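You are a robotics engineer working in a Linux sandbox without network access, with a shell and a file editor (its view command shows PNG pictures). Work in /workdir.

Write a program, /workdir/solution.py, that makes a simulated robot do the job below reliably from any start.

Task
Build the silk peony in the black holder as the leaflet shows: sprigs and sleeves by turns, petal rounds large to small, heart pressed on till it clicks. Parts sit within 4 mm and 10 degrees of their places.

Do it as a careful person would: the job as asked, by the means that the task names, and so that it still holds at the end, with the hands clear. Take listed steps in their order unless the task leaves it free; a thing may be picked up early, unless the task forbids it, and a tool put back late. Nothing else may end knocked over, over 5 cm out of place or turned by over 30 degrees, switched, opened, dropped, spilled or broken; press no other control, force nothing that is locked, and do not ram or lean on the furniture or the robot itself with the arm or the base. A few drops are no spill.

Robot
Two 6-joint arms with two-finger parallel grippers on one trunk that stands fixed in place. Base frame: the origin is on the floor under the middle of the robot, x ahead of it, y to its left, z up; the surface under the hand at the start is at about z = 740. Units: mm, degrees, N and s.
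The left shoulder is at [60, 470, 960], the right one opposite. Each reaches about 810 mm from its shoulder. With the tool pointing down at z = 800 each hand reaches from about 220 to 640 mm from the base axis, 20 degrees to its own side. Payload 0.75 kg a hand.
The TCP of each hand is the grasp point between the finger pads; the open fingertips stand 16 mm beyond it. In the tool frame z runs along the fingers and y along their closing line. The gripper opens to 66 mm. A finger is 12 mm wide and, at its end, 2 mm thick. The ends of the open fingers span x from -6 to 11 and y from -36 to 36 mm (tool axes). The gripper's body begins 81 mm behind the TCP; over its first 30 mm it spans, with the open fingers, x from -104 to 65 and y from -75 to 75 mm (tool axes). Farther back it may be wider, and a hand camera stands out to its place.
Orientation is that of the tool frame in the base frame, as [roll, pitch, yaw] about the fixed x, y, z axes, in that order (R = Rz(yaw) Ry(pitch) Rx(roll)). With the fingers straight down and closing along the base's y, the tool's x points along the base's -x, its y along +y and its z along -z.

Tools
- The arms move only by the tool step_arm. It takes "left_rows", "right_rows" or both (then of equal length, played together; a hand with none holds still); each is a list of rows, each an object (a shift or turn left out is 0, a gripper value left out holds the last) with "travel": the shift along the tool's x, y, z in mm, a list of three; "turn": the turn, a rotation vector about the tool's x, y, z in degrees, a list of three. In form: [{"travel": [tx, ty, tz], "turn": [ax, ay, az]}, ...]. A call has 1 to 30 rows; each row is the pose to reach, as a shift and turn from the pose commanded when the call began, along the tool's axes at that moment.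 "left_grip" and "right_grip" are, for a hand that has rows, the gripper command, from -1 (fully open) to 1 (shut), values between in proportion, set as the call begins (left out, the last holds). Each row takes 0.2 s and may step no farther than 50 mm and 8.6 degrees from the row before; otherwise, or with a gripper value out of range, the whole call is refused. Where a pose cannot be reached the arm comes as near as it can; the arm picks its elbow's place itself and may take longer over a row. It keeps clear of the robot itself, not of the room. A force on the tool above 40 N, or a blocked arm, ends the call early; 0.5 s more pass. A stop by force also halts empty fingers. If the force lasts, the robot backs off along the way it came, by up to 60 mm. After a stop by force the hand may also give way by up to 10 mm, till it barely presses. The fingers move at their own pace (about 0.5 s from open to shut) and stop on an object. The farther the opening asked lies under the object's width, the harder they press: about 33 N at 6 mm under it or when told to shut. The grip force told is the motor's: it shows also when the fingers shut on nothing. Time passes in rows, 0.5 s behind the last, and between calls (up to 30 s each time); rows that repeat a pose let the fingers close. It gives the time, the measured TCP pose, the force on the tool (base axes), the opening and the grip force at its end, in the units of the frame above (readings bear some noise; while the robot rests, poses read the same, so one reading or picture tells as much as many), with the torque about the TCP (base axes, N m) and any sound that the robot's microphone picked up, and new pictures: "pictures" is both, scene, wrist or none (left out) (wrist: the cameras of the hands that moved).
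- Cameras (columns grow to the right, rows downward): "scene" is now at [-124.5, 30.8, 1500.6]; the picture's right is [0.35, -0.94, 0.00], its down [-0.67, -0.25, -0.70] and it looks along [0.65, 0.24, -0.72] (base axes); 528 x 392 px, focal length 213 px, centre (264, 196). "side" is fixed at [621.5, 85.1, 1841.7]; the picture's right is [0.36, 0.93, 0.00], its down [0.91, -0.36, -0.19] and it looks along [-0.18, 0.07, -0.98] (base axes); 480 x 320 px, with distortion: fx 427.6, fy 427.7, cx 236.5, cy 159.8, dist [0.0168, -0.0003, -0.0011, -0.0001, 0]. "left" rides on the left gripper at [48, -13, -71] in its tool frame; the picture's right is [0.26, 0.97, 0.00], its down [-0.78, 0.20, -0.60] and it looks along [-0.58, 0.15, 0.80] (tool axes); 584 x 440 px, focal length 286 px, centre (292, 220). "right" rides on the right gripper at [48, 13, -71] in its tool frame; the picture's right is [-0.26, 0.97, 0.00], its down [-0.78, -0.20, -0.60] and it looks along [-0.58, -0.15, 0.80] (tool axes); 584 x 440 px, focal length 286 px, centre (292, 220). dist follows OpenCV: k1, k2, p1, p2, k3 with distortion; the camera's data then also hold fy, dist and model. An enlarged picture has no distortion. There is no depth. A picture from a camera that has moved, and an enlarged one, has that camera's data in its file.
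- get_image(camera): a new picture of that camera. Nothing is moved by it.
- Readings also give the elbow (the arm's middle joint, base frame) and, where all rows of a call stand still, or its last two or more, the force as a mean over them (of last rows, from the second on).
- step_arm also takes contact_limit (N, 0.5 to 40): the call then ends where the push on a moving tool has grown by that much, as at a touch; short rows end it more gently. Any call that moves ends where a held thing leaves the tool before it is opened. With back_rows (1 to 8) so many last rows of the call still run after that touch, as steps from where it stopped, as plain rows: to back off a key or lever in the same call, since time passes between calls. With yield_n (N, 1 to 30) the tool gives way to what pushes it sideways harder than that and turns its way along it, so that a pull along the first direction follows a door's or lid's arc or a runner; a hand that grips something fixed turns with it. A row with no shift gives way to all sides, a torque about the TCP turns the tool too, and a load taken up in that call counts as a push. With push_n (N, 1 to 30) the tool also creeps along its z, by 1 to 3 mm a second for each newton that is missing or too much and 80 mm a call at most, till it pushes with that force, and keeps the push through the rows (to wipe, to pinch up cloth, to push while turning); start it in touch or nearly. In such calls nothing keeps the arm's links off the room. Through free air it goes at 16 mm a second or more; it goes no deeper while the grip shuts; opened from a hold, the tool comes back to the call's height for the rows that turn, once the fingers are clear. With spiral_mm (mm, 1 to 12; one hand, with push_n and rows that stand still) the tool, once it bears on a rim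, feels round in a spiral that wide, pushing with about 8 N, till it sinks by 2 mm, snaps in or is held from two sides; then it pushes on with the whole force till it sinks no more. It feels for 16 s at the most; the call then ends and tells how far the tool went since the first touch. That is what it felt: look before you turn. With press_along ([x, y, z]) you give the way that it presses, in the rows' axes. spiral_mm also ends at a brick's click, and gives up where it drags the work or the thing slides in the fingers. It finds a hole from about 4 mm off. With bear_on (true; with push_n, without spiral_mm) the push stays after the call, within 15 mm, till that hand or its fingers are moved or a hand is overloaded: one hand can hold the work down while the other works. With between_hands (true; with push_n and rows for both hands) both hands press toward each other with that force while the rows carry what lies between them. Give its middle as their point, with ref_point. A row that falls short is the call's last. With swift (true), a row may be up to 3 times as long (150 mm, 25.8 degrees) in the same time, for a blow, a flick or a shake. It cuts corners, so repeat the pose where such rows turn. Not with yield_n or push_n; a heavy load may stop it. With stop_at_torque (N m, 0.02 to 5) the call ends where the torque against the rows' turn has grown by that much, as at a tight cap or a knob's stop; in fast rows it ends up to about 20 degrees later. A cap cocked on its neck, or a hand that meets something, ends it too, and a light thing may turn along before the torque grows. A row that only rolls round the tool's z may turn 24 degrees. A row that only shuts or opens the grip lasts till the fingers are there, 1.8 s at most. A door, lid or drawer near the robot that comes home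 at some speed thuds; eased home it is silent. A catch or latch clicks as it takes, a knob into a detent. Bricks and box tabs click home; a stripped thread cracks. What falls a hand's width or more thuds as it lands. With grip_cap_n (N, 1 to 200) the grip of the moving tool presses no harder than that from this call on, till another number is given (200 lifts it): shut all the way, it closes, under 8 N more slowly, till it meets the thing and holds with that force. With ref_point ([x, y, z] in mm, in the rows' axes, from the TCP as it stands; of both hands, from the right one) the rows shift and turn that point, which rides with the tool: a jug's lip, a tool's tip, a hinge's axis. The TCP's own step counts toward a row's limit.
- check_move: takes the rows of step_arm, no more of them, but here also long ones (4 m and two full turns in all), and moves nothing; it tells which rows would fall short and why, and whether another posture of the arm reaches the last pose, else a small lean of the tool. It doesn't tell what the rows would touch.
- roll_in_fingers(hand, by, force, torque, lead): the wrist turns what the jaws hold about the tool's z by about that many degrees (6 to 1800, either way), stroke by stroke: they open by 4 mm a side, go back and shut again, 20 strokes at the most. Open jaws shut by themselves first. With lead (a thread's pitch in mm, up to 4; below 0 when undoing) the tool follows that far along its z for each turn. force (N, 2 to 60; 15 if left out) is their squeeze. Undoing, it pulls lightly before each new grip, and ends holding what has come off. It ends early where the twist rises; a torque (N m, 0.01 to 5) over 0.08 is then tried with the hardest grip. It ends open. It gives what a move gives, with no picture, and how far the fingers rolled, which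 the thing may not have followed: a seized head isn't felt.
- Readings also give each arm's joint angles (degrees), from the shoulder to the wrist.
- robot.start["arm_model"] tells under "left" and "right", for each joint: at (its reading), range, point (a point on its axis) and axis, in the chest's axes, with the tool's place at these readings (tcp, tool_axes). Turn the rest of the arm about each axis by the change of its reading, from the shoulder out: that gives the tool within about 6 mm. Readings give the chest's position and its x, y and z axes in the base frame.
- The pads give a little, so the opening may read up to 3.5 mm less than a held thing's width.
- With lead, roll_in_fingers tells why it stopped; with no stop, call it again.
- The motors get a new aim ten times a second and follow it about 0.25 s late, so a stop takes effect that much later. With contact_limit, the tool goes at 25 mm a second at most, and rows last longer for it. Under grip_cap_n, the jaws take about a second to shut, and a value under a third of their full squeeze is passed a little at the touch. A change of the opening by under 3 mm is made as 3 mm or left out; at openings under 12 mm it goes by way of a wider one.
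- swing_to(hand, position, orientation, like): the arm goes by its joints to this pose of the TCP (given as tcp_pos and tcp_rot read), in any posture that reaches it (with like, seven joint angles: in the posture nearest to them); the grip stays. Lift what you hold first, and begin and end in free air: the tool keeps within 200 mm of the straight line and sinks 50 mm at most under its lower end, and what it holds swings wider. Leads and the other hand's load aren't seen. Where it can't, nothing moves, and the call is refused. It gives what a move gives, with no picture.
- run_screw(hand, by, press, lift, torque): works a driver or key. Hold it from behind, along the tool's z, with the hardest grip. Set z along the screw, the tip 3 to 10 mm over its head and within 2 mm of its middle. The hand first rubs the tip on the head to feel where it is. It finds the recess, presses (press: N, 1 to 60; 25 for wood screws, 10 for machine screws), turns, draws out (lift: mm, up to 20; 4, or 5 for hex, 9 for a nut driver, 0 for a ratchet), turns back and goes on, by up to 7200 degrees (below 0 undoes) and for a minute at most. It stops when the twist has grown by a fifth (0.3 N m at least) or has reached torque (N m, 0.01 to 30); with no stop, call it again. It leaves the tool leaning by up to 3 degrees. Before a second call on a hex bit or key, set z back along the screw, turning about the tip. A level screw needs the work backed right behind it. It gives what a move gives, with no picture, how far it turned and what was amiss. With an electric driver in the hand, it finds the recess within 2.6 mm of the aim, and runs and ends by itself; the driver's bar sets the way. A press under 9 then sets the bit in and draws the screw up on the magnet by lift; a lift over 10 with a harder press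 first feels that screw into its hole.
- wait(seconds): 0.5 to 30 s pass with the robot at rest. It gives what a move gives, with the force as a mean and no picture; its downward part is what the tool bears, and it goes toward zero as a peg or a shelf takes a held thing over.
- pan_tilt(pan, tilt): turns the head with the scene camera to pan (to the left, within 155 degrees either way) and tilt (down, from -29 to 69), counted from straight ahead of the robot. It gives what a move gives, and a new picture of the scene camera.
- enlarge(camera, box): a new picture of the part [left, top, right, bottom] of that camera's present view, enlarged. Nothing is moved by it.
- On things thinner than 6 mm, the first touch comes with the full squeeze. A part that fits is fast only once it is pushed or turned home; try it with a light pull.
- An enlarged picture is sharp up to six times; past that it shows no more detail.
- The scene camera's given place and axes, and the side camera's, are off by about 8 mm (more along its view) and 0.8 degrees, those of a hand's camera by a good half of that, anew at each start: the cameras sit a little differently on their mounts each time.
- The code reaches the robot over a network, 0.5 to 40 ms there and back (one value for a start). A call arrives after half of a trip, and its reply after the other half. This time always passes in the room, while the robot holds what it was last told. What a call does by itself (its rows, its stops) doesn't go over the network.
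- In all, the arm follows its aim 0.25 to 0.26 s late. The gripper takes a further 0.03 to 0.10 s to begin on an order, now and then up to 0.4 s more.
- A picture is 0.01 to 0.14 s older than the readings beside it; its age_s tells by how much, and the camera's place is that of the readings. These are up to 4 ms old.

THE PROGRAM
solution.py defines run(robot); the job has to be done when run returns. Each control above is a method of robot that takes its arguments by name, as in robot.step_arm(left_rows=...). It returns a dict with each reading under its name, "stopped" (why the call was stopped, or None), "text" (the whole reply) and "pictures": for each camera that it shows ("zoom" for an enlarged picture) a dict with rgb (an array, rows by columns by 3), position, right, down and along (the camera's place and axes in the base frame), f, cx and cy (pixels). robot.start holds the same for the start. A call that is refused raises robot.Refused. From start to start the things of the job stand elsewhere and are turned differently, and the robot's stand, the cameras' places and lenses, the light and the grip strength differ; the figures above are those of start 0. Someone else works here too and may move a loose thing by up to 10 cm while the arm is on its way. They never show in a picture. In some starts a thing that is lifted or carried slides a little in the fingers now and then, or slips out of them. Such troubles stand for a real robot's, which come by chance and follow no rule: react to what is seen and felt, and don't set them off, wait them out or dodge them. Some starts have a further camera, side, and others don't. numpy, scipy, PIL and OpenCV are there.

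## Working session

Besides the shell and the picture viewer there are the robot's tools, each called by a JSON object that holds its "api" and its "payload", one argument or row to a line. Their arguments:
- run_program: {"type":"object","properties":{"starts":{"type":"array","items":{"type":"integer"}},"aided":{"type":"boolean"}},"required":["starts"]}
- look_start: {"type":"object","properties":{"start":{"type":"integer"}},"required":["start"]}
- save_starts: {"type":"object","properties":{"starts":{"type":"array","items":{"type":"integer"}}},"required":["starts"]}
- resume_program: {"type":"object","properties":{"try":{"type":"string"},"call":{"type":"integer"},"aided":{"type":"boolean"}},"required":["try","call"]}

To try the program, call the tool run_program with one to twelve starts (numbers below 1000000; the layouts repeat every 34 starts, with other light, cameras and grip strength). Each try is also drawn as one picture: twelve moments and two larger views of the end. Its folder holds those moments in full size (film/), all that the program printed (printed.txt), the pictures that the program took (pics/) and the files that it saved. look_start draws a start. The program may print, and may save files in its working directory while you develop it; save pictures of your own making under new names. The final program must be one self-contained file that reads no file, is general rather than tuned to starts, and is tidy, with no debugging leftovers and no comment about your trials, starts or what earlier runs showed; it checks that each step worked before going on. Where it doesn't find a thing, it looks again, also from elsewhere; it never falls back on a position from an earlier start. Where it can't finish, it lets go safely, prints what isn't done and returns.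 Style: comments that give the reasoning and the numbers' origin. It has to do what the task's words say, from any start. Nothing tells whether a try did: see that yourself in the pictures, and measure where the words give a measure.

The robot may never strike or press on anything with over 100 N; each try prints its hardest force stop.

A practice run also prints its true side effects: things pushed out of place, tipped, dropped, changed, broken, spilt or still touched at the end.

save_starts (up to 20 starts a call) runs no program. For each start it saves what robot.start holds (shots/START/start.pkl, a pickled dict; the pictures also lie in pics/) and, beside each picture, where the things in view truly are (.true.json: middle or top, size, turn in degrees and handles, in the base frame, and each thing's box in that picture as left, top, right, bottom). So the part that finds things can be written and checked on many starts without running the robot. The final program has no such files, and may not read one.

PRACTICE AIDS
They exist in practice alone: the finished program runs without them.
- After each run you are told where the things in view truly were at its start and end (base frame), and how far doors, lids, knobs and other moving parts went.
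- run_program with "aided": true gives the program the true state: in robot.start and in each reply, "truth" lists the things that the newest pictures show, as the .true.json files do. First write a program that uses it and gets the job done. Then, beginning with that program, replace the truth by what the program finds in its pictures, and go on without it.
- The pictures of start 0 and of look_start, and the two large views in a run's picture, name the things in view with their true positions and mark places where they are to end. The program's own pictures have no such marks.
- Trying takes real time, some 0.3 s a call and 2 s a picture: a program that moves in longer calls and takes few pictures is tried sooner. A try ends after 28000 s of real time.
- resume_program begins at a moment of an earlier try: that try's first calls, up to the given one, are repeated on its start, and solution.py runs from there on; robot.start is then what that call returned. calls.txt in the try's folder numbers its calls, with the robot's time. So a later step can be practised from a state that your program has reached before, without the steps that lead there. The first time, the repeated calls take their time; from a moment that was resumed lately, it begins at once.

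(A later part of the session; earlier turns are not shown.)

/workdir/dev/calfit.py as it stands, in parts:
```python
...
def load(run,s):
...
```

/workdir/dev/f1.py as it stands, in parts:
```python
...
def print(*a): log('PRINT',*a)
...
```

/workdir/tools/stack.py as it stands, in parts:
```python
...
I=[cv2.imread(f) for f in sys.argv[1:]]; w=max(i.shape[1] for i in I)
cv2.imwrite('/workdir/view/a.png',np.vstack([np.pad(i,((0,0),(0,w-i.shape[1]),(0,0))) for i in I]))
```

```bash
cd /workdir; cat src/10_base.py src/20_arm.py
```

```text
import contextlib
import copy
import itertools
import re

import cv2
import numpy as np
from scipy import ndimage
from scipy.optimize import least_squares
from scipy.spatial import cKDTree
from scipy.spatial.transform import Rotation

TABLE = 740.0
UP = np.array([0.0, 0.0, 1.0])


class Trouble(Exception):
    """A step that could not be done; the text says which and why."""


# ------------------------------------------------------------------ geometry

def turn(vector):
    """Rotation matrix (or matrices) of a rotation vector in degrees."""
    return Rotation.from_rotvec(np.array(vector, float), degrees=True).as_matrix()


def turn_of(matrix):
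    return Rotation.from_matrix(matrix).as_rotvec(degrees=True)


def norm(vector):
    return np.linalg.norm(vector, axis=-1)


def unit(vector):
    return np.asarray(vector, float) / norm(vector)[..., None]


def heading(azimuth):
    return np.array([np.cos(np.radians(azimuth)), np.sin(np.radians(azimuth)), 0.0])


def azimuth_of(vector):
    return np.degrees(np.arctan2(vector[1], vector[0]))


def wrap(angle, period=360.0):
    return (angle + period / 2) % period - period / 2


def at_height(point, z):
    return np.array([point[0], point[1], z], float)


def lean(yaw, tilt):
    """Tool axes with the fingers down and leaning toward the azimuth yaw, the hand camera behind them."""
    return turn([0, 0, yaw]) @ turn([0, -tilt, 0]) @ np.diag([-1.0, 1.0, -1.0])


# ---------------------------------------------------------------- kinematics
# Link lengths and joint ranges are those of robot.start["arm_model"]; the third of its seven joints is locked.

SHOULDER = {"left": np.array([60.0, 470.0, 960.0]), "right": np.array([60.0, -470.0, 960.0])}
MIRROR = {"left": -1.0, "right": 1.0}
UPPER_ARM = np.array([60.0, 0.0, 300.0])
FOREARM, HAND = 300.0, 200.0
FLANGE = np.array([[0, 0, 1.0], [0, 1, 0], [-1, 0, 0]])
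# The elbow is straight at 11 degrees; 22 costs only 3 mm of reach and leaves room to correct.
JOINT_LOW = np.array([-165.0, -95.0, 22.0, -160.0, -100.0, -160.0])
JOINT_HIGH = np.array([165.0, 69.8, 160.0, 160.0, 120.0, 160.0])


def about(axis, angle):
    """Rotation matrices about a coordinate axis, for an array of angles."""
    cos, sin = np.cos(np.radians(angle)), np.sin(np.radians(angle))
    i, j = (axis + 1) % 3, (axis + 2) % 3
    matrix = np.zeros(np.shape(angle) + (3, 3))
    matrix[..., axis, axis] = 1
    matrix[..., i, i] = matrix[..., j, j] = cos
    matrix[..., i, j], matrix[..., j, i] = -sin, sin
    return matrix


def forward(side, joints):
    """TCP, tool axes, wrist and elbow for one set of joint angles or for an array of them."""
    q, mirror = np.moveaxis(np.asarray(joints, float), -1, 0), MIRROR[side]
    axes = about(2, mirror * q[0]) @ about(1, q[1])
    elbow = SHOULDER[side] + axes @ UPPER_ARM
    axes = axes @ about(1, q[2] - 90)
    wrist = elbow + FOREARM * axes[..., 0]
    axes = axes @ about(0, mirror * q[3]) @ about(1, q[4]) @ about(0, mirror * q[5])
    return wrist + HAND * axes[..., 0], axes @ FLANGE, wrist, elbow


def inverse(side, tcp, axes, near=None):
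    """Joint angles, elbow up; the wrist is bent down unless near asks otherwise. Too far gives a straight elbow."""
    mirror, upper = MIRROR[side], norm(UPPER_ARM)
    wrist = tcp - HAND * axes[:, 2] - SHOULDER[side]
    waist = azimuth_of(wrist)
    bend = np.arccos(np.clip((wrist @ wrist - upper ** 2 - FOREARM ** 2) / (2 * upper * FOREARM), -1, 1))
    kink = np.arctan2(UPPER_ARM[0], UPPER_ARM[2])
    inner = np.arctan2(FOREARM * np.sin(bend), upper + FOREARM * np.cos(bend))
    shoulder = np.degrees(np.arctan2(norm(wrist[:2]), wrist[2]) - inner - kink)
    elbow = np.degrees(bend + kink)
    rest = (about(2, waist) @ about(1, shoulder + elbow - 90)).T @ axes @ FLANGE.T
    roll, pitch, spin = np.degrees([np.arctan2(rest[1, 0], -rest[2, 0]), np.arccos(np.clip(rest[0, 0], -1, 1)),
                                    np.arctan2(rest[0, 1], rest[0, 2])])
    plain = np.array([mirror * waist, shoulder, elbow, mirror * roll, pitch, mirror * spin])
    flipped = np.r_[plain[:3], wrap(plain[3] + 180), -pitch, wrap(plain[5] + 180)]
    if near is not None and norm(flipped - near) < norm(plain - near):
        return flipped
    return plain


# ------------------------------------------------------------------ pictures

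class View:
    """A picture with the best known place of its camera."""

    def __init__(self, picture, place, axes):
        self.covered, self.joints = None, 0     # of a hand's camera: mask of the fingers, and the arm's joint angles
        self.rgb, self.focal = picture["rgb"], picture["f"]
        self.centre = np.array([picture["cx"], picture["cy"]]) - 0.5     # pixel middles count from 0
        self.place, self.axes = place, axes
        self.size = np.array(self.rgb.shape[1::-1])

    def depth(self, points):
        return (points - self.place) @ self.axes[:, 2]

    def pixel(self, points):
        local = (np.asarray(points, float) - self.place) @ self.axes
        return self.centre + self.focal * local[..., :2] / np.maximum(local[..., 2:], 1.0)

    def ray(self, pixel):
        flat = (np.asarray(pixel, float) - self.centre) / self.focal
        return unit(np.concatenate([flat, np.ones_like(flat[..., :1])], -1) @ self.axes.T)

    def on_level(self, pixel, z):
        ray = self.ray(pixel)
        return self.place + ray * ((z - self.place[2]) / ray[..., 2:])

    def clear(self, pixel):
        return 1 if self.covered is None else 1 - cv2.remap(self.covered.astype(np.uint8), pixel, None, cv2.INTER_NEAREST)

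    def shows(self, points, margin=0):
        pixel = self.pixel(points)
        return ((pixel >= margin) & (pixel <= self.size - 1 - margin)).all(-1)


def told_pose(picture):
    axes = np.array([picture["right"], picture["down"], picture["along"]], float).T
    return np.array(picture["position"], float), Rotation.from_matrix(axes).as_matrix()


def enlarge_box(view, point, width):
    """A box of the picture's own shape round point, about width mm wide there; six times is the sharp limit."""
    half = view.size / 2 * np.clip(width * view.focal / view.depth(point) / view.size[0], 1 / 6, 1)
    middle = np.clip(view.pixel(point), half, view.size - half)
    return [int(round(v)) for v in np.r_[middle - half, middle + half]]


# ---------------------------------------------------------------------- arms

def true_chain(side, joints, errors):
    """forward() with the arm's errors: six joint offsets, then the shift and the turn of its foot."""
    tcp, axes, wrist, elbow = forward(side, joints + errors[:6])
    foot, shoulder = turn(errors[9:12]), SHOULDER[side]
    tcp, wrist, elbow = ((point - shoulder) @ foot.T + shoulder + errors[6:9] for point in (tcp, wrist, elbow))
    return tcp, foot @ axes, wrist, elbow


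class Link:
    """The robot, its last reply that had readings, and whether a click has been heard with no pop after it."""

    def __init__(self, robot):
        self.robot, self.reply, self.clicked = robot, robot.start, False

    def move(self, control, **arguments):
        self.reply = getattr(self.robot, control)(**arguments)
        if sound := re.search("heard:.*(snap|click|pop)", self.reply["text"]):
            self.clicked = sound[1] != "pop"
        return self.reply


class Arm:
    """One arm. Poses in and out are true ones; errors (see calibrate) leads from the readings to them."""

    def __init__(self, link, side):
        self.link, self.robot, self.side = link, link.robot, side
        self.errors = np.zeros(18)          # 12 for true_chain, then the shift and turn of the camera on the hand
        self.command = self.read()          # rows count from the commanded pose, so it is followed here
        self.load = np.zeros((0, 3))        # points on what the hand holds, in tool axes
        self.white = self.covered = self.corners = None     # see calibrate
        tcp, axes = self.command
        place, camera = told_pose(self.robot.start["pictures"][side])
        self.mount = axes.T @ (place - tcp), axes.T @ camera

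    def value(self, name):
        return self.link.reply[f"{self.side}_{name}"]

    def read(self):
        angles = Rotation.from_euler("xyz", self.value("tcp_rot"), degrees=True)
        return np.array(self.value("tcp_pos"), float), angles.as_matrix()

    def joints(self, pose=None):
        """Joint angles of a read pose, which is told more finely than the angles are."""
        return inverse(self.side, *(pose or self.read()), np.delete(self.value("joint angles"), 2))

    def pose(self):
        return true_chain(self.side, self.joints(), self.errors)[:2]

    def point(self, offset):
        tcp, axes = self.pose()
        return tcp + axes @ offset

    def outward(self, point):
        return heading(azimuth_of(point - SHOULDER[self.side]))

    def opening(self):
        return self.value("gripper_width")

    def solve(self, tcp, axes):
        """The joint readings for a true pose; None if it is out of reach or the wrist would be nearly straight."""
        foot, shoulder = turn(self.errors[9:12]), SHOULDER[self.side]
        tcp = foot.T @ (tcp - self.errors[6:9] - shoulder) + shoulder
        joints = inverse(self.side, tcp, foot.T @ axes) - self.errors[:6]
        return joints if (joints > JOINT_LOW).all() and (joints < JOINT_HIGH).all() and joints[4] > 12 else None

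    def camera_on_hand(self, errors):
        return self.mount[0] + errors[12:15], turn(errors[15:18]) @ self.mount[1]

    def camera(self, joints, errors=None):
        errors = self.errors if errors is None else errors
        (tcp, axes), (place, turned) = true_chain(self.side, joints, errors)[:2], self.camera_on_hand(errors)
        return tcp + axes @ place, axes @ turned

    def sees(self, joints, points, margin=2):
        """Whether the camera would show all the points in that posture, so many pixels off its fingers and its edge."""
        picture, fingers = self.robot.start["pictures"][self.side], finger_points(self.opening())
        view, hand = View(picture, *self.camera(joints)), View(picture, *self.camera_on_hand(self.errors))
        outlines = [cv2.convexHull(hand.pixel(fingers[way * fingers[:, 1] > 0]).astype(np.float32)) for way in (-1, 1)]
        return view.shows(points, margin).all() and all(cv2.pointPolygonTest(outline, pixel.tolist(), True) < -margin
                                                        for outline in outlines for pixel in view.pixel(points))

    def view(self, picture):
        place, camera = told_pose(picture)
        axes = camera @ self.mount[1].T
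        joints = self.joints((place - axes @ self.mount[0], axes))
        view = View(picture, *self.camera(joints))
        view.joints = joints
        return view

    def look(self, point=None, width=None):
        """A new picture of the hand's camera; with point and width, enlarged to that many mm round the point."""
        if point is None:
            return self.view(self.robot.get_image(camera=self.side)["pictures"][self.side])
        whole = View(self.robot.start["pictures"][self.side], *self.camera(self.joints()))
        return self.view(self.robot.enlarge(camera=self.side, box=enlarge_box(whole, point, width))["pictures"]["zoom"])

    def play(self, poses, grip=None, **options):
        """Command these read poses, one a row."""
        for first in range(0, len(poses), 30):
            (tcp, axes), rows = self.command, poses[first:first + 30]
            options[f"{self.side}_rows"] = [{"travel": (axes.T @ (p - tcp)).tolist(), "turn": turn_of(axes.T @ a).tolist()} for p, a in rows]
            if grip is not None:
                options[f"{self.side}_grip"] = grip
            reply = self.link.move("step_arm", **options)
            if reply["stopped"] or "out of reach" in reply["text"]:     # a row that falls short is the call's last
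                log("SHORT", len(rows), re.findall(r"out of reach.*", reply["text"]))
                self.command = self.read()
                raise Trouble(f"the {self.side} arm stopped short: {reply['stopped'] or 'out of reach'}")
            self.command = rows[-1]

    def settle(self):
        """After a stop the commanded pose is known only roughly; a move to an absolute pose makes it exact again."""
        tcp, axes = self.command
        angles = Rotation.from_matrix(axes).as_euler("xyz", degrees=True)
        self.link.move("swing_to", hand=self.side, position=tcp.tolist(), orientation=angles.tolist(), like=self.value("joint angles"))

    def follow(self, corners, pace=40):
        """Go straight in joint space through the corners, at most pace mm and 7 degrees a row, easing in and out."""
        corners = np.array([self.joints(self.command), *corners])
        fine = np.concatenate([np.linspace(a, b, 40) for a, b in zip(corners, corners[1:])])
        tcp, axes = forward(self.side, fine)[:2]
        steps = np.maximum(norm(np.diff(tcp, axis=0)) / pace, norm(turn_of(axes[:-1].transpose(0, 2, 1) @ axes[1:])) / 7)
        along = np.r_[0, np.cumsum(steps)]
        speeds = np.r_[0.3, 0.6, np.ones(int(max(0, np.ceil(along[-1] - 1.9)))), 0.6, 0.3, 0.1]
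        marks = np.cumsum(speeds) / speeds.sum() * along[-1]
        rows = np.stack([np.interp(marks, along, column) for column in fine.T], -1)
        self.play(list(zip(*forward(self.side, rows)[:2])))

    def shift(self, travel, rotation=(0, 0, 0), pace=10, **options):
        """Move the command by a shift and a turn (base axes), short of a straight elbow and of the shoulder's stop at 70 degrees."""
        tcp, axes = self.command
        travel, rotation = np.asarray(travel, float), np.asarray(rotation, float)
        count = int(max(1, np.ceil(norm(travel) / pace), np.ceil(norm(rotation) / 5)))
        poses = []
        for part in np.arange(1, count + 1) / count:
            place, turned = tcp + travel * part, turn(rotation * part) @ axes
            wrist = place - HAND * turned[:, 2] - SHOULDER[self.side]
            place = place - unit(wrist) * max(0, norm(wrist) - 605)
            joints = self.joints((place, turned))
            forearm = place - HAND * turned[:, 2] - forward(self.side, np.r_[joints[0], min(joints[1], 69.8), joints[2:]])[3]
            poses.append((place - forearm + FOREARM * unit(forearm), turned))
        self.play(poses, **options)

    def leave(self, travel):
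        """Move by travel from where the tool is, whatever lead the command has built up."""
        self.shift(travel + (self.read()[0] - self.command[0]) * UP, pace=14)

    def set_opening(self, width, **options):
        self.play([self.command], grip=1 - width / 33, **options)

    def approach(self, offset, point, axes=None, **options):
        """Shift the command by what the tool point offset still lacks to point; the joints' lag carries over."""
        tcp, now = self.pose()
        axes = now if axes is None else axes
        self.shift(point - tcp - axes @ offset, turn_of(axes @ now.T), **options)
        return point - self.point(offset)
```

```bash
cd /workdir; mkdir -p view; cat > tools/fp.py <<'E'
# usage: fp.py run cols scale first last [step] : pictures of a final-build run, by picture number
import sys,glob,json,cv2,numpy as np
run,cols,sc,a,b=sys.argv[1],int(sys.argv[2]),float(sys.argv[3]),int(sys.argv[4]),int(sys.argv[5])
only=sys.argv[6] if len(sys.argv)>6 else ''
fs=sorted(glob.glob(f'runs/{run}/pics/*.png'),key=lambda f:int(f.split('/')[-1].split('_')[0]))
ims=[]
for f in fs:
    n=int(f.split('/')[-1].split('_')[0])
    if a<=n<=b:
        j=json.load(open(f[:-4]+'.json')) if glob.glob(f[:-4]+'.json') else {}
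        I=cv2.imread(f)
        pos=j.get('position',[0,0,0]); scene=pos[2]>1400
        if only=='scene' and not scene or only=='hand' and scene: continue
        if 'down' in j and j['down'][2]>0.3 and abs(j['along'][2])<.7: I=I[::-1,::-1].copy()
        I=cv2.resize(I,(int(584*sc),int(440*sc)),interpolation=cv2.INTER_AREA)
        cv2.putText(I,str(n),(3,16),0,0.55,(0,255,255),2); ims.append(I)
while len(ims)%cols: ims.append(ims[0]*0)
cv2.imwrite('view/a.png',np.vstack([np.hstack(ims[i:i+cols]) for i in range(0,len(ims),cols)])); print(len(ims))
E
ls runs/094_start337/pics | grep png | sed 's/_.*//' | sort -n | tr '\n' ' ' | cut -c1-3000; echo; cat runs/094_start337/pics/996_zoom.json; grep -E ' (1060|1450)\.' runs/094_start337/calls.txt | head
```

```text
000 000 000 000 001 005 006 007 008 009 010 011 012 015 017 019 022 024 026 029 031 034 036 039 041 044 046 050 053 055 058 060 063 065 068 070 073 075 078 080 083 085 087 088 089 090 091 092 093 097 100 118 121 144 145 146 147 148 149 150 151 152 156 158 183 185 202 207 229 232 234 251 255 282 286 288 313 316 333 337 360 363 366 391 393 410 413 434 437 439 461 463 483 487 513 516 518 540 542 559 563 585 588 590 616 618 638 642 663 666 669 676 677 678 679 680 681 682 683 684 685 688 690 707 712 730 733 735 755 759 777 780 782 802 806 839 842 844 860 864 885 888 890 914 916 936 940 954 958 960 977 981 987 988 989 990 991 992 993 994 995 996 1003 1008 1027 1032 1033 1038 1039 1040 1041 1042 1043 1044 1045 1046 1047 1048 1051 1053 1055 1057 1059 1061 1066 1068 1070 1072 1074 1076 1078 1080 1082 1088 1089 1090 1091 1092 1093 1094 1095 1096 1097 1098 1101 1103 1105 1107 1110 1112 1114 1118 1120 1122 1124 1126 1128 1130 1132 1134 1136 1142 1143 1144 1145 1146 1147 1148 1149 1150 1151 1152 1155 1157 1160 1162 1164 1166 1168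 1172 1174 1176 1178 1180 1182 1184 1186 1192 1193 1194 1195 1196 1197 1198 1199 1200 1201 1202 1205 1207 1210 1212 1214 1216 1220 1222 1224 1226 1228 1230 1232 1238 1239 1240 1241 1242 1243 1244 1245 1246 1247 1248 1251 1253 1255 1257 1259 1262 1264 1266 1270 1272 1274 1276 1278 1280 1282 1288 1289 1290 1291 1292 1293 1294 1295 1296 1297 1298 1301 1303 1305 1307 1309 1311 1313 1316 1318 1322 1324 1326 1328 1330 1332 1334 1336 1342 1343 1344 1345 1346 1347 1348 1349 1350 1351 1352 1355 1357 1359 1361 1363 1365 1367 1372 1374 1376 1378 1380 1382 1384 1390 1391 1392 1393 1394 1395 1396 1397 1398 1399 1400 1403 1405 1407 1409 1411 1413 1415 1419 1421 1423 1426 1428 1430 1432 1434 1440 1441 1442 1443 1444 1445 1446 1447 1448 1449 1450 1453 1455 1457 1459 1461 1463 1467 1469 1471 1473 1475 1477 1479 1481 1487 1488 1489 1490 1491 1492 1493 1494 1495 1496 

{"position": [-121.1, 12.0, 1498.4], "right": [0.1384, -0.9904, 0.0], "down": [-0.7251, -0.1013, -0.6812], "along": [0.6746, 0.0943, -0.7321], "f": 1198.3, "cx": 644.1, "cy": 285.1, "age_s": 0.027}728 1060.9 s step_arm
1001 1450.5 s step_arm
```

```bash
cd /workdir; python3 tools/fp.py 094_start337 6 0.45 800 1040
```

```text
42
```

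View /workdir/view/a.png

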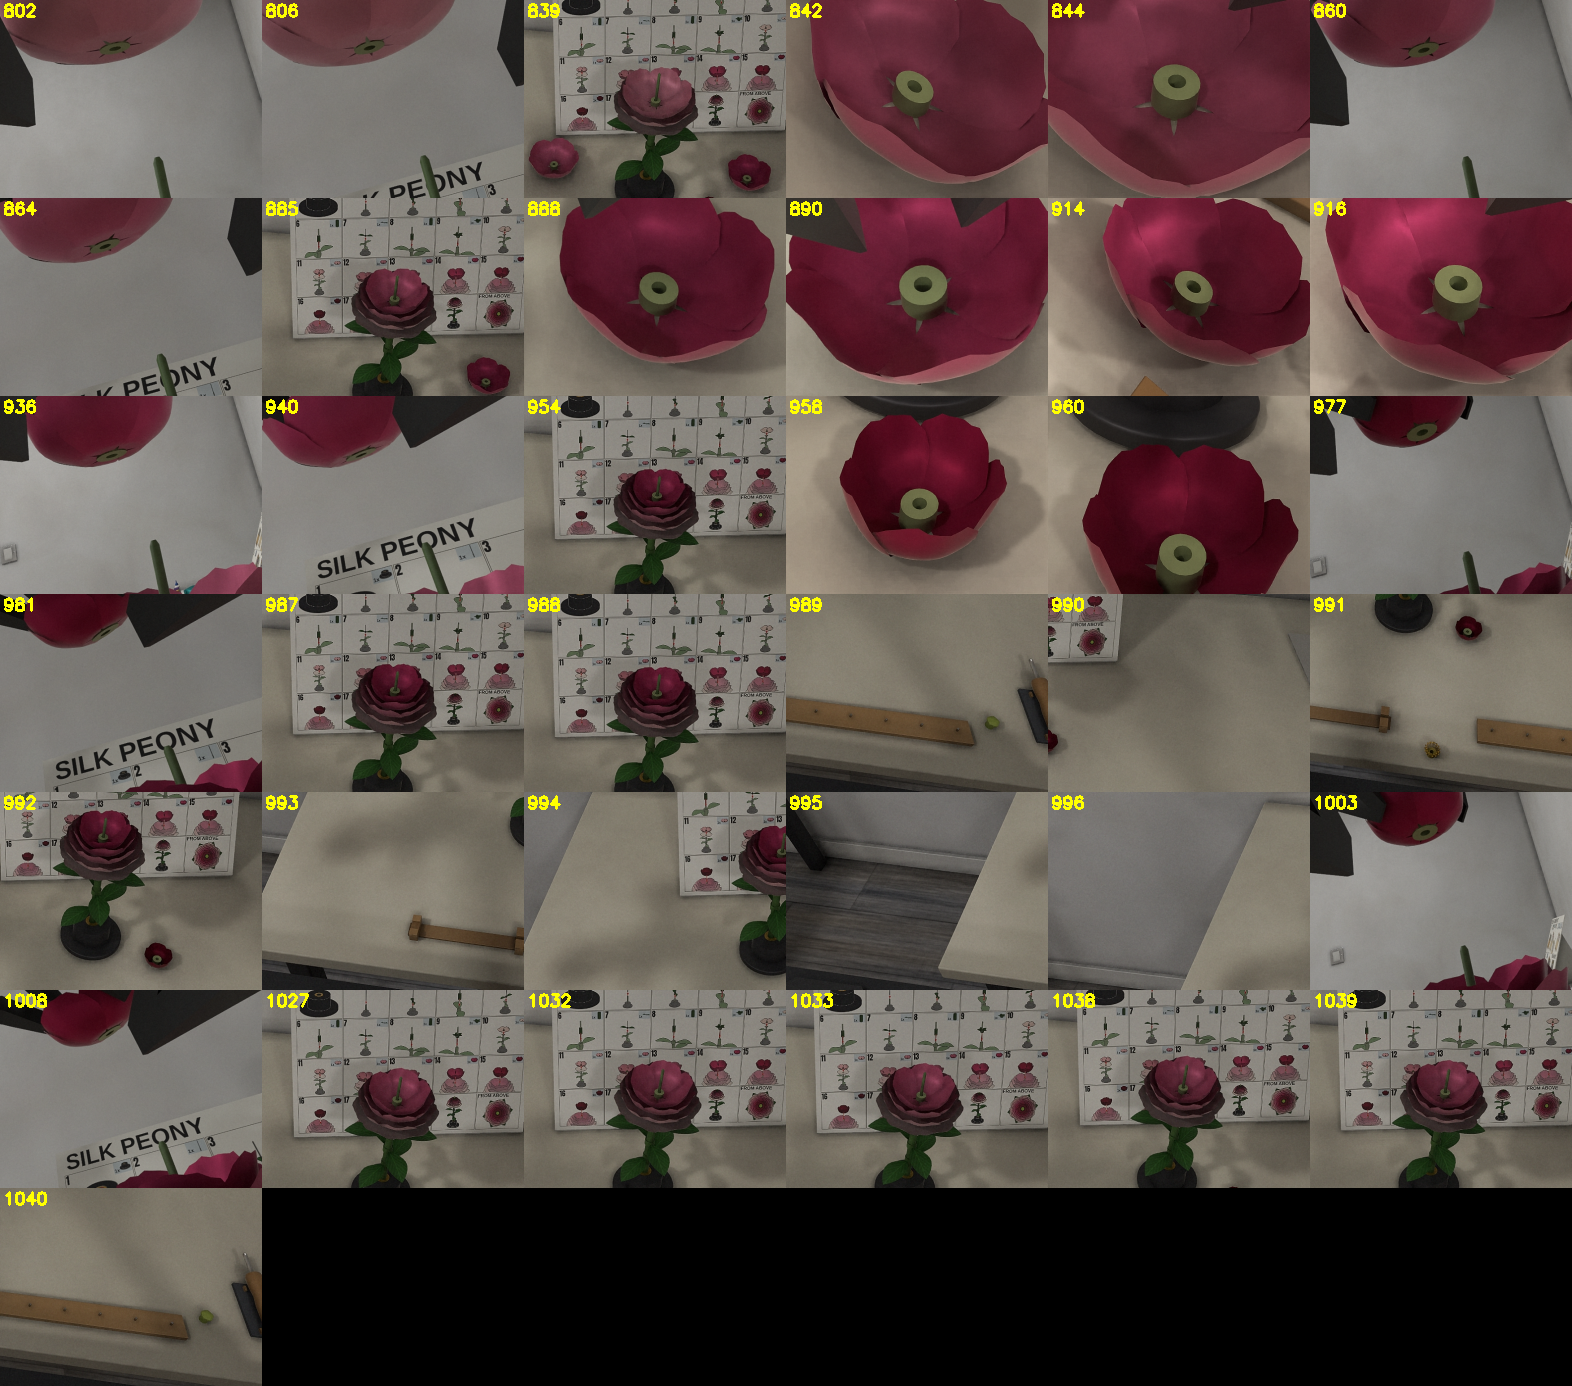

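```bash
cd /workdir; python3 tools/fp.py 094_start337 3 0.9 977 1027 hand; cp view/a.png view/b.png; python3 - <<'E'
import cv2,numpy as np
ims=[cv2.imread(f'runs/094_start337/pics/{n}_zoom.png') for n in (954,988,1027)]
cv2.imwrite('view/c.png',np.hstack([cv2.resize(i[60:300,150:400],None,fx=2,fy=2,interpolation=cv2.INTER_CUBIC) for i in ims]))
E
sed -n '935,1010p' runs/094_start337/calls.txt | tr '\n' ';' | sed 's/step_arm/S/g; s/ s / /g'; cat src/50_room.py | head -120
```

```text
6
935 1353.7 enlarge;936 1360.9 S;937 1361.6 S;938 1362.3 S;939 1363.0 S;940 1368.2 S;941 1368.9 S;942 1368.9 enlarge;943 1375.8 S;944 1377.8 S;945 1378.9 S;946 1379.0 enlarge;947 1384.6 S;948 1386.3 S;949 1387.0 S;950 1388.2 S;951 1389.5 S;952 1390.4 S;953 1391.3 S;954 1392.1 S;955 1392.8 S;956 1393.5 S;957 1394.2 S;958 1395.0 S;959 1396.1 S;960 1397.5 S;961 1398.2 S;962 1399.2 S;963 1400.5 S;964 1405.1 S;965 1405.1 enlarge;966 1406.0 S;967 1406.7 S;968 1407.5 swing_to;969 1408.2 swing_to;970 1408.2 enlarge;971 1408.2 enlarge;972 1409.0 S;973 1409.7 S;974 1410.4 swing_to;975 1411.1 swing_to;976 1411.1 enlarge;977 1411.2 enlarge;978 1411.2 enlarge;979 1411.2 enlarge;980 1411.2 enlarge;981 1411.2 enlarge;982 1411.3 enlarge;983 1411.3 enlarge;984 1411.3 enlarge;985 1411.3 enlarge;986 1413.5 enlarge;987 1414.3 S;988 1417.9 S;989 1417.9 get_image;990 1422.3 S;991 1422.3 get_image;992 1429.6 S;993 1429.6 get_image;994 1433.5 S;995 1433.6 get_image;996 1437.3 S;997 1437.3 get_image;998 1444.5 S;999 1444.5 get_image;1000 1449.8 S;1001 1450.5 S;1002 1453.8 S;1003 1453.9 get_image;1004 1458.3 S;1005 1458.3 get_image;1006 1463.0 S;1007 1463.0 get_image;1008 1467.4 S;1009 1467.4 get_image;1010 1471.9 S;# ---------------------------------------------------------- keeping the hands clear

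PAD = np.array([3.7, 0.0, 15.3])        # middle of the fingertips' 10 mm wide end, as the hand cameras show it
FLOWER_RADIUS = 72                      # half a sprig
SPAN = 720                              # how far from its shoulder a leaning hand still takes things off the table


def reach(side, points):
    return norm((points - SHOULDER[side])[..., :2])


def shared(points):
    """Whether both hands get there. That patch is small, and all parts from the right have to pass through it."""
    return np.maximum(reach("left", points), reach("right", points)) < SPAN


def finger_points(opening):
    """Points on the fingers, which widen by 16 and 12 degrees and thicken from 10 mm behind their ends on."""
    return np.array([[x, way * (opening / 2 + thick), PAD[2] - back] for back in (0, 3, 6, 10, 15, 20, 27, 35, 45, 55)
                     for x in np.linspace(-1.4 - 0.29 * back, 8.9 + 0.22 * back, 4)
                     for thick in (0, 2.5 + 0.35 * max(0, back - 10)) for way in (-1, 1)])


# The gripper's body is a cross: the fingers' rail along y, and a narrower part along x.
BODY = np.array([[x, y, z] for x in np.linspace(-104, 65, 8) for y in np.linspace(-75, 75, 7) for z in (-81, -112, -145)
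                 if abs(y) < 30 or abs(x) < 35] + [[48, -13, -62], [48, 13, -62]])


def arm_points(arm, joints, hand):
    """The hand's points (tool axes) and points round the forearm in the base frame, for each set of joint angles."""
    tcp, axes, wrist, elbow = true_chain(arm.side, np.atleast_2d(joints), arm.errors)
    spine = wrist[:, None] + (elbow - wrist)[:, None] * np.linspace(0, 0.8, 9)[:, None]
    forearm = (spine[:, :, None] + 40 * np.r_[np.eye(3), -np.eye(3)]).reshape(len(tcp), -1, 3)
    return np.concatenate([tcp[:, None] + hand @ axes.transpose(0, 2, 1), forearm], 1)


class Room:
    """How high things stand on the table, cell by cell of the survey's chart."""

    def __init__(self, survey, parts):
        self.chart = chart = survey.chart
        colours = survey.colours
        bare = survey.open & (colours.strength < 0.14) & (colours.light > -0.7)
        even = (abs(colours.blue - colours.red) < 0.08) & (ndimage.gaussian_gradient_magnitude(colours.light, 1.5) < 0.02)
        self.table = chart.outline(chart.points[tuple(blobs(~grown(~(bare & even), 6), 1)[0].T)])
        # Things may be put where there is no wood, even under a part. The table's edge shows up to 25 mm too near.
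        wood = ~grown(~grown(~grown(~(colours["wood"] & survey.open), 1), 13), 12)
        self.spare = ~grown(~self.table, 25) & ~wood
        other = self.table & survey.open & ~bare
        for part in parts:
            for middle, radius, top in part.discs():
                other &= ~chart.outline(cylinder(middle, radius + 5, TABLE, top + 4), survey.eye)
        # Bare wood is the flat pin board or the stem's rest; what else is there is taken to be 40 mm high.
        self.fixed = np.where(grown(~grown(~other, 2), 3), TABLE + 9, TABLE)
        self.fixed[other & grown(~grown(~(other & ~colours["wood"]), 5), 20)] = TABLE + 40
        for cells in blobs(survey.paper, 3000):
            sheet = np.zeros(chart.shape, bool)
            sheet[tuple(cells.T)] = True
            sheet &= self.table[np.maximum(sheet.argmax(0) - 15, 0), np.arange(chart.shape[1])]      # it stands on the table
            if (colours.strength[sheet] > 0.3).sum() > 0.004 * sheet.sum():   # printed, so no wall: 235 mm high, leaning back a little
                self.fixed = np.maximum(self.fixed, TABLE + np.minimum(5 * np.cumsum(sheet, 0) * sheet, 235))
        self.fixed[[0, -1]] = self.fixed[:, [0, -1]] = TABLE

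    def heights(self, discs):
        heights = self.fixed.astype(np.float32)
        for middle, radius, top in discs:
            mask = self.chart.outline(circle(middle, radius))
            heights[mask] = np.maximum(heights[mask], top)
        return Heights(self.chart, heights)


class Heights:
    def __init__(self, chart, heights):
        self.chart, self.exact = chart, heights
        self.wide = cv2.dilate(heights, (disc(16) > 0.5).astype(np.uint8))     # nothing slips between points 25 mm apart

    def gap(self, points, exact=False):
        """Least height of the points over what stands below them, or distance from the robot's trunk."""
        gaps = points[..., 2] - (self.exact if exact else self.wide)[self.chart.index(points)]
        trunk = np.maximum(points[..., 0] - 80, abs(points[..., 1]) - 300)
        beam = np.maximum(points[..., 0] - 140, points[..., 2] - 990)       # it carries the shoulders
        return np.min([gaps, trunk, beam], 0).min(-1)


def clearance(arm, other, heights):
    """A function that gives, for sets of joint angles, the arm's room to the things and to the other arm."""
    hand = np.r_[BODY, finger_points(arm.opening())[::5], arm.load]
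    obstacle = cKDTree(arm_points(other, other.joints(), np.r_[BODY, finger_points(other.opening()), other.load])[0])

    def room_at(joints):
        points = arm_points(arm, joints, hand)
        return np.minimum(heights.gap(points), obstacle.query(points, distance_upper_bound=80)[0].min(-1) - 15)

    return room_at


def plan_path(start, goal, room_at):
    """Corners in joint space of a free way from start to goal, by random trees from both ends; None if none is found."""

    def advance(a, b):
        # A rising arm sags up to 20 mm under its command, so 35 mm are kept; near an end, where it is slow, less.
        joints = np.linspace(a, b, int(abs(b - a).max() / 2) + 2)
        gone, left = norm(joints[:, :3] - start[:3]), norm(joints[:, :3] - goal[:3])
        free = (room_at(joints) > np.minimum(np.minimum(first + 2 * gone, 5 + 2 * left), 35)) | (np.minimum(gone, left) < 2.5)
        return b if free.all() else joints[max(0, free.argmin() - 2)]

    def grow(tree, target):
        way = min(tree, key=lambda way: norm((way[-1] - target) * weights))
        tree.append(way + [advance(way[-1], target)])
        return tree[-1]

    def shorten(way):
        corners = [way[0]]
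        while len(way) > 1:
            way = way[next((k for k in range(len(way) - 1, 1, -1) if advance(way[0], way[k]) is way[k]), 1):]
            corners.append(way[0])
        return corners

    random, weights = np.random.default_rng(0), np.array([1, 1, 1, 0.3, 0.5, 0.2])
    first = np.clip(room_at(start)[0], -30, 5)      # an arm that starts within the margins only has to draw away
```

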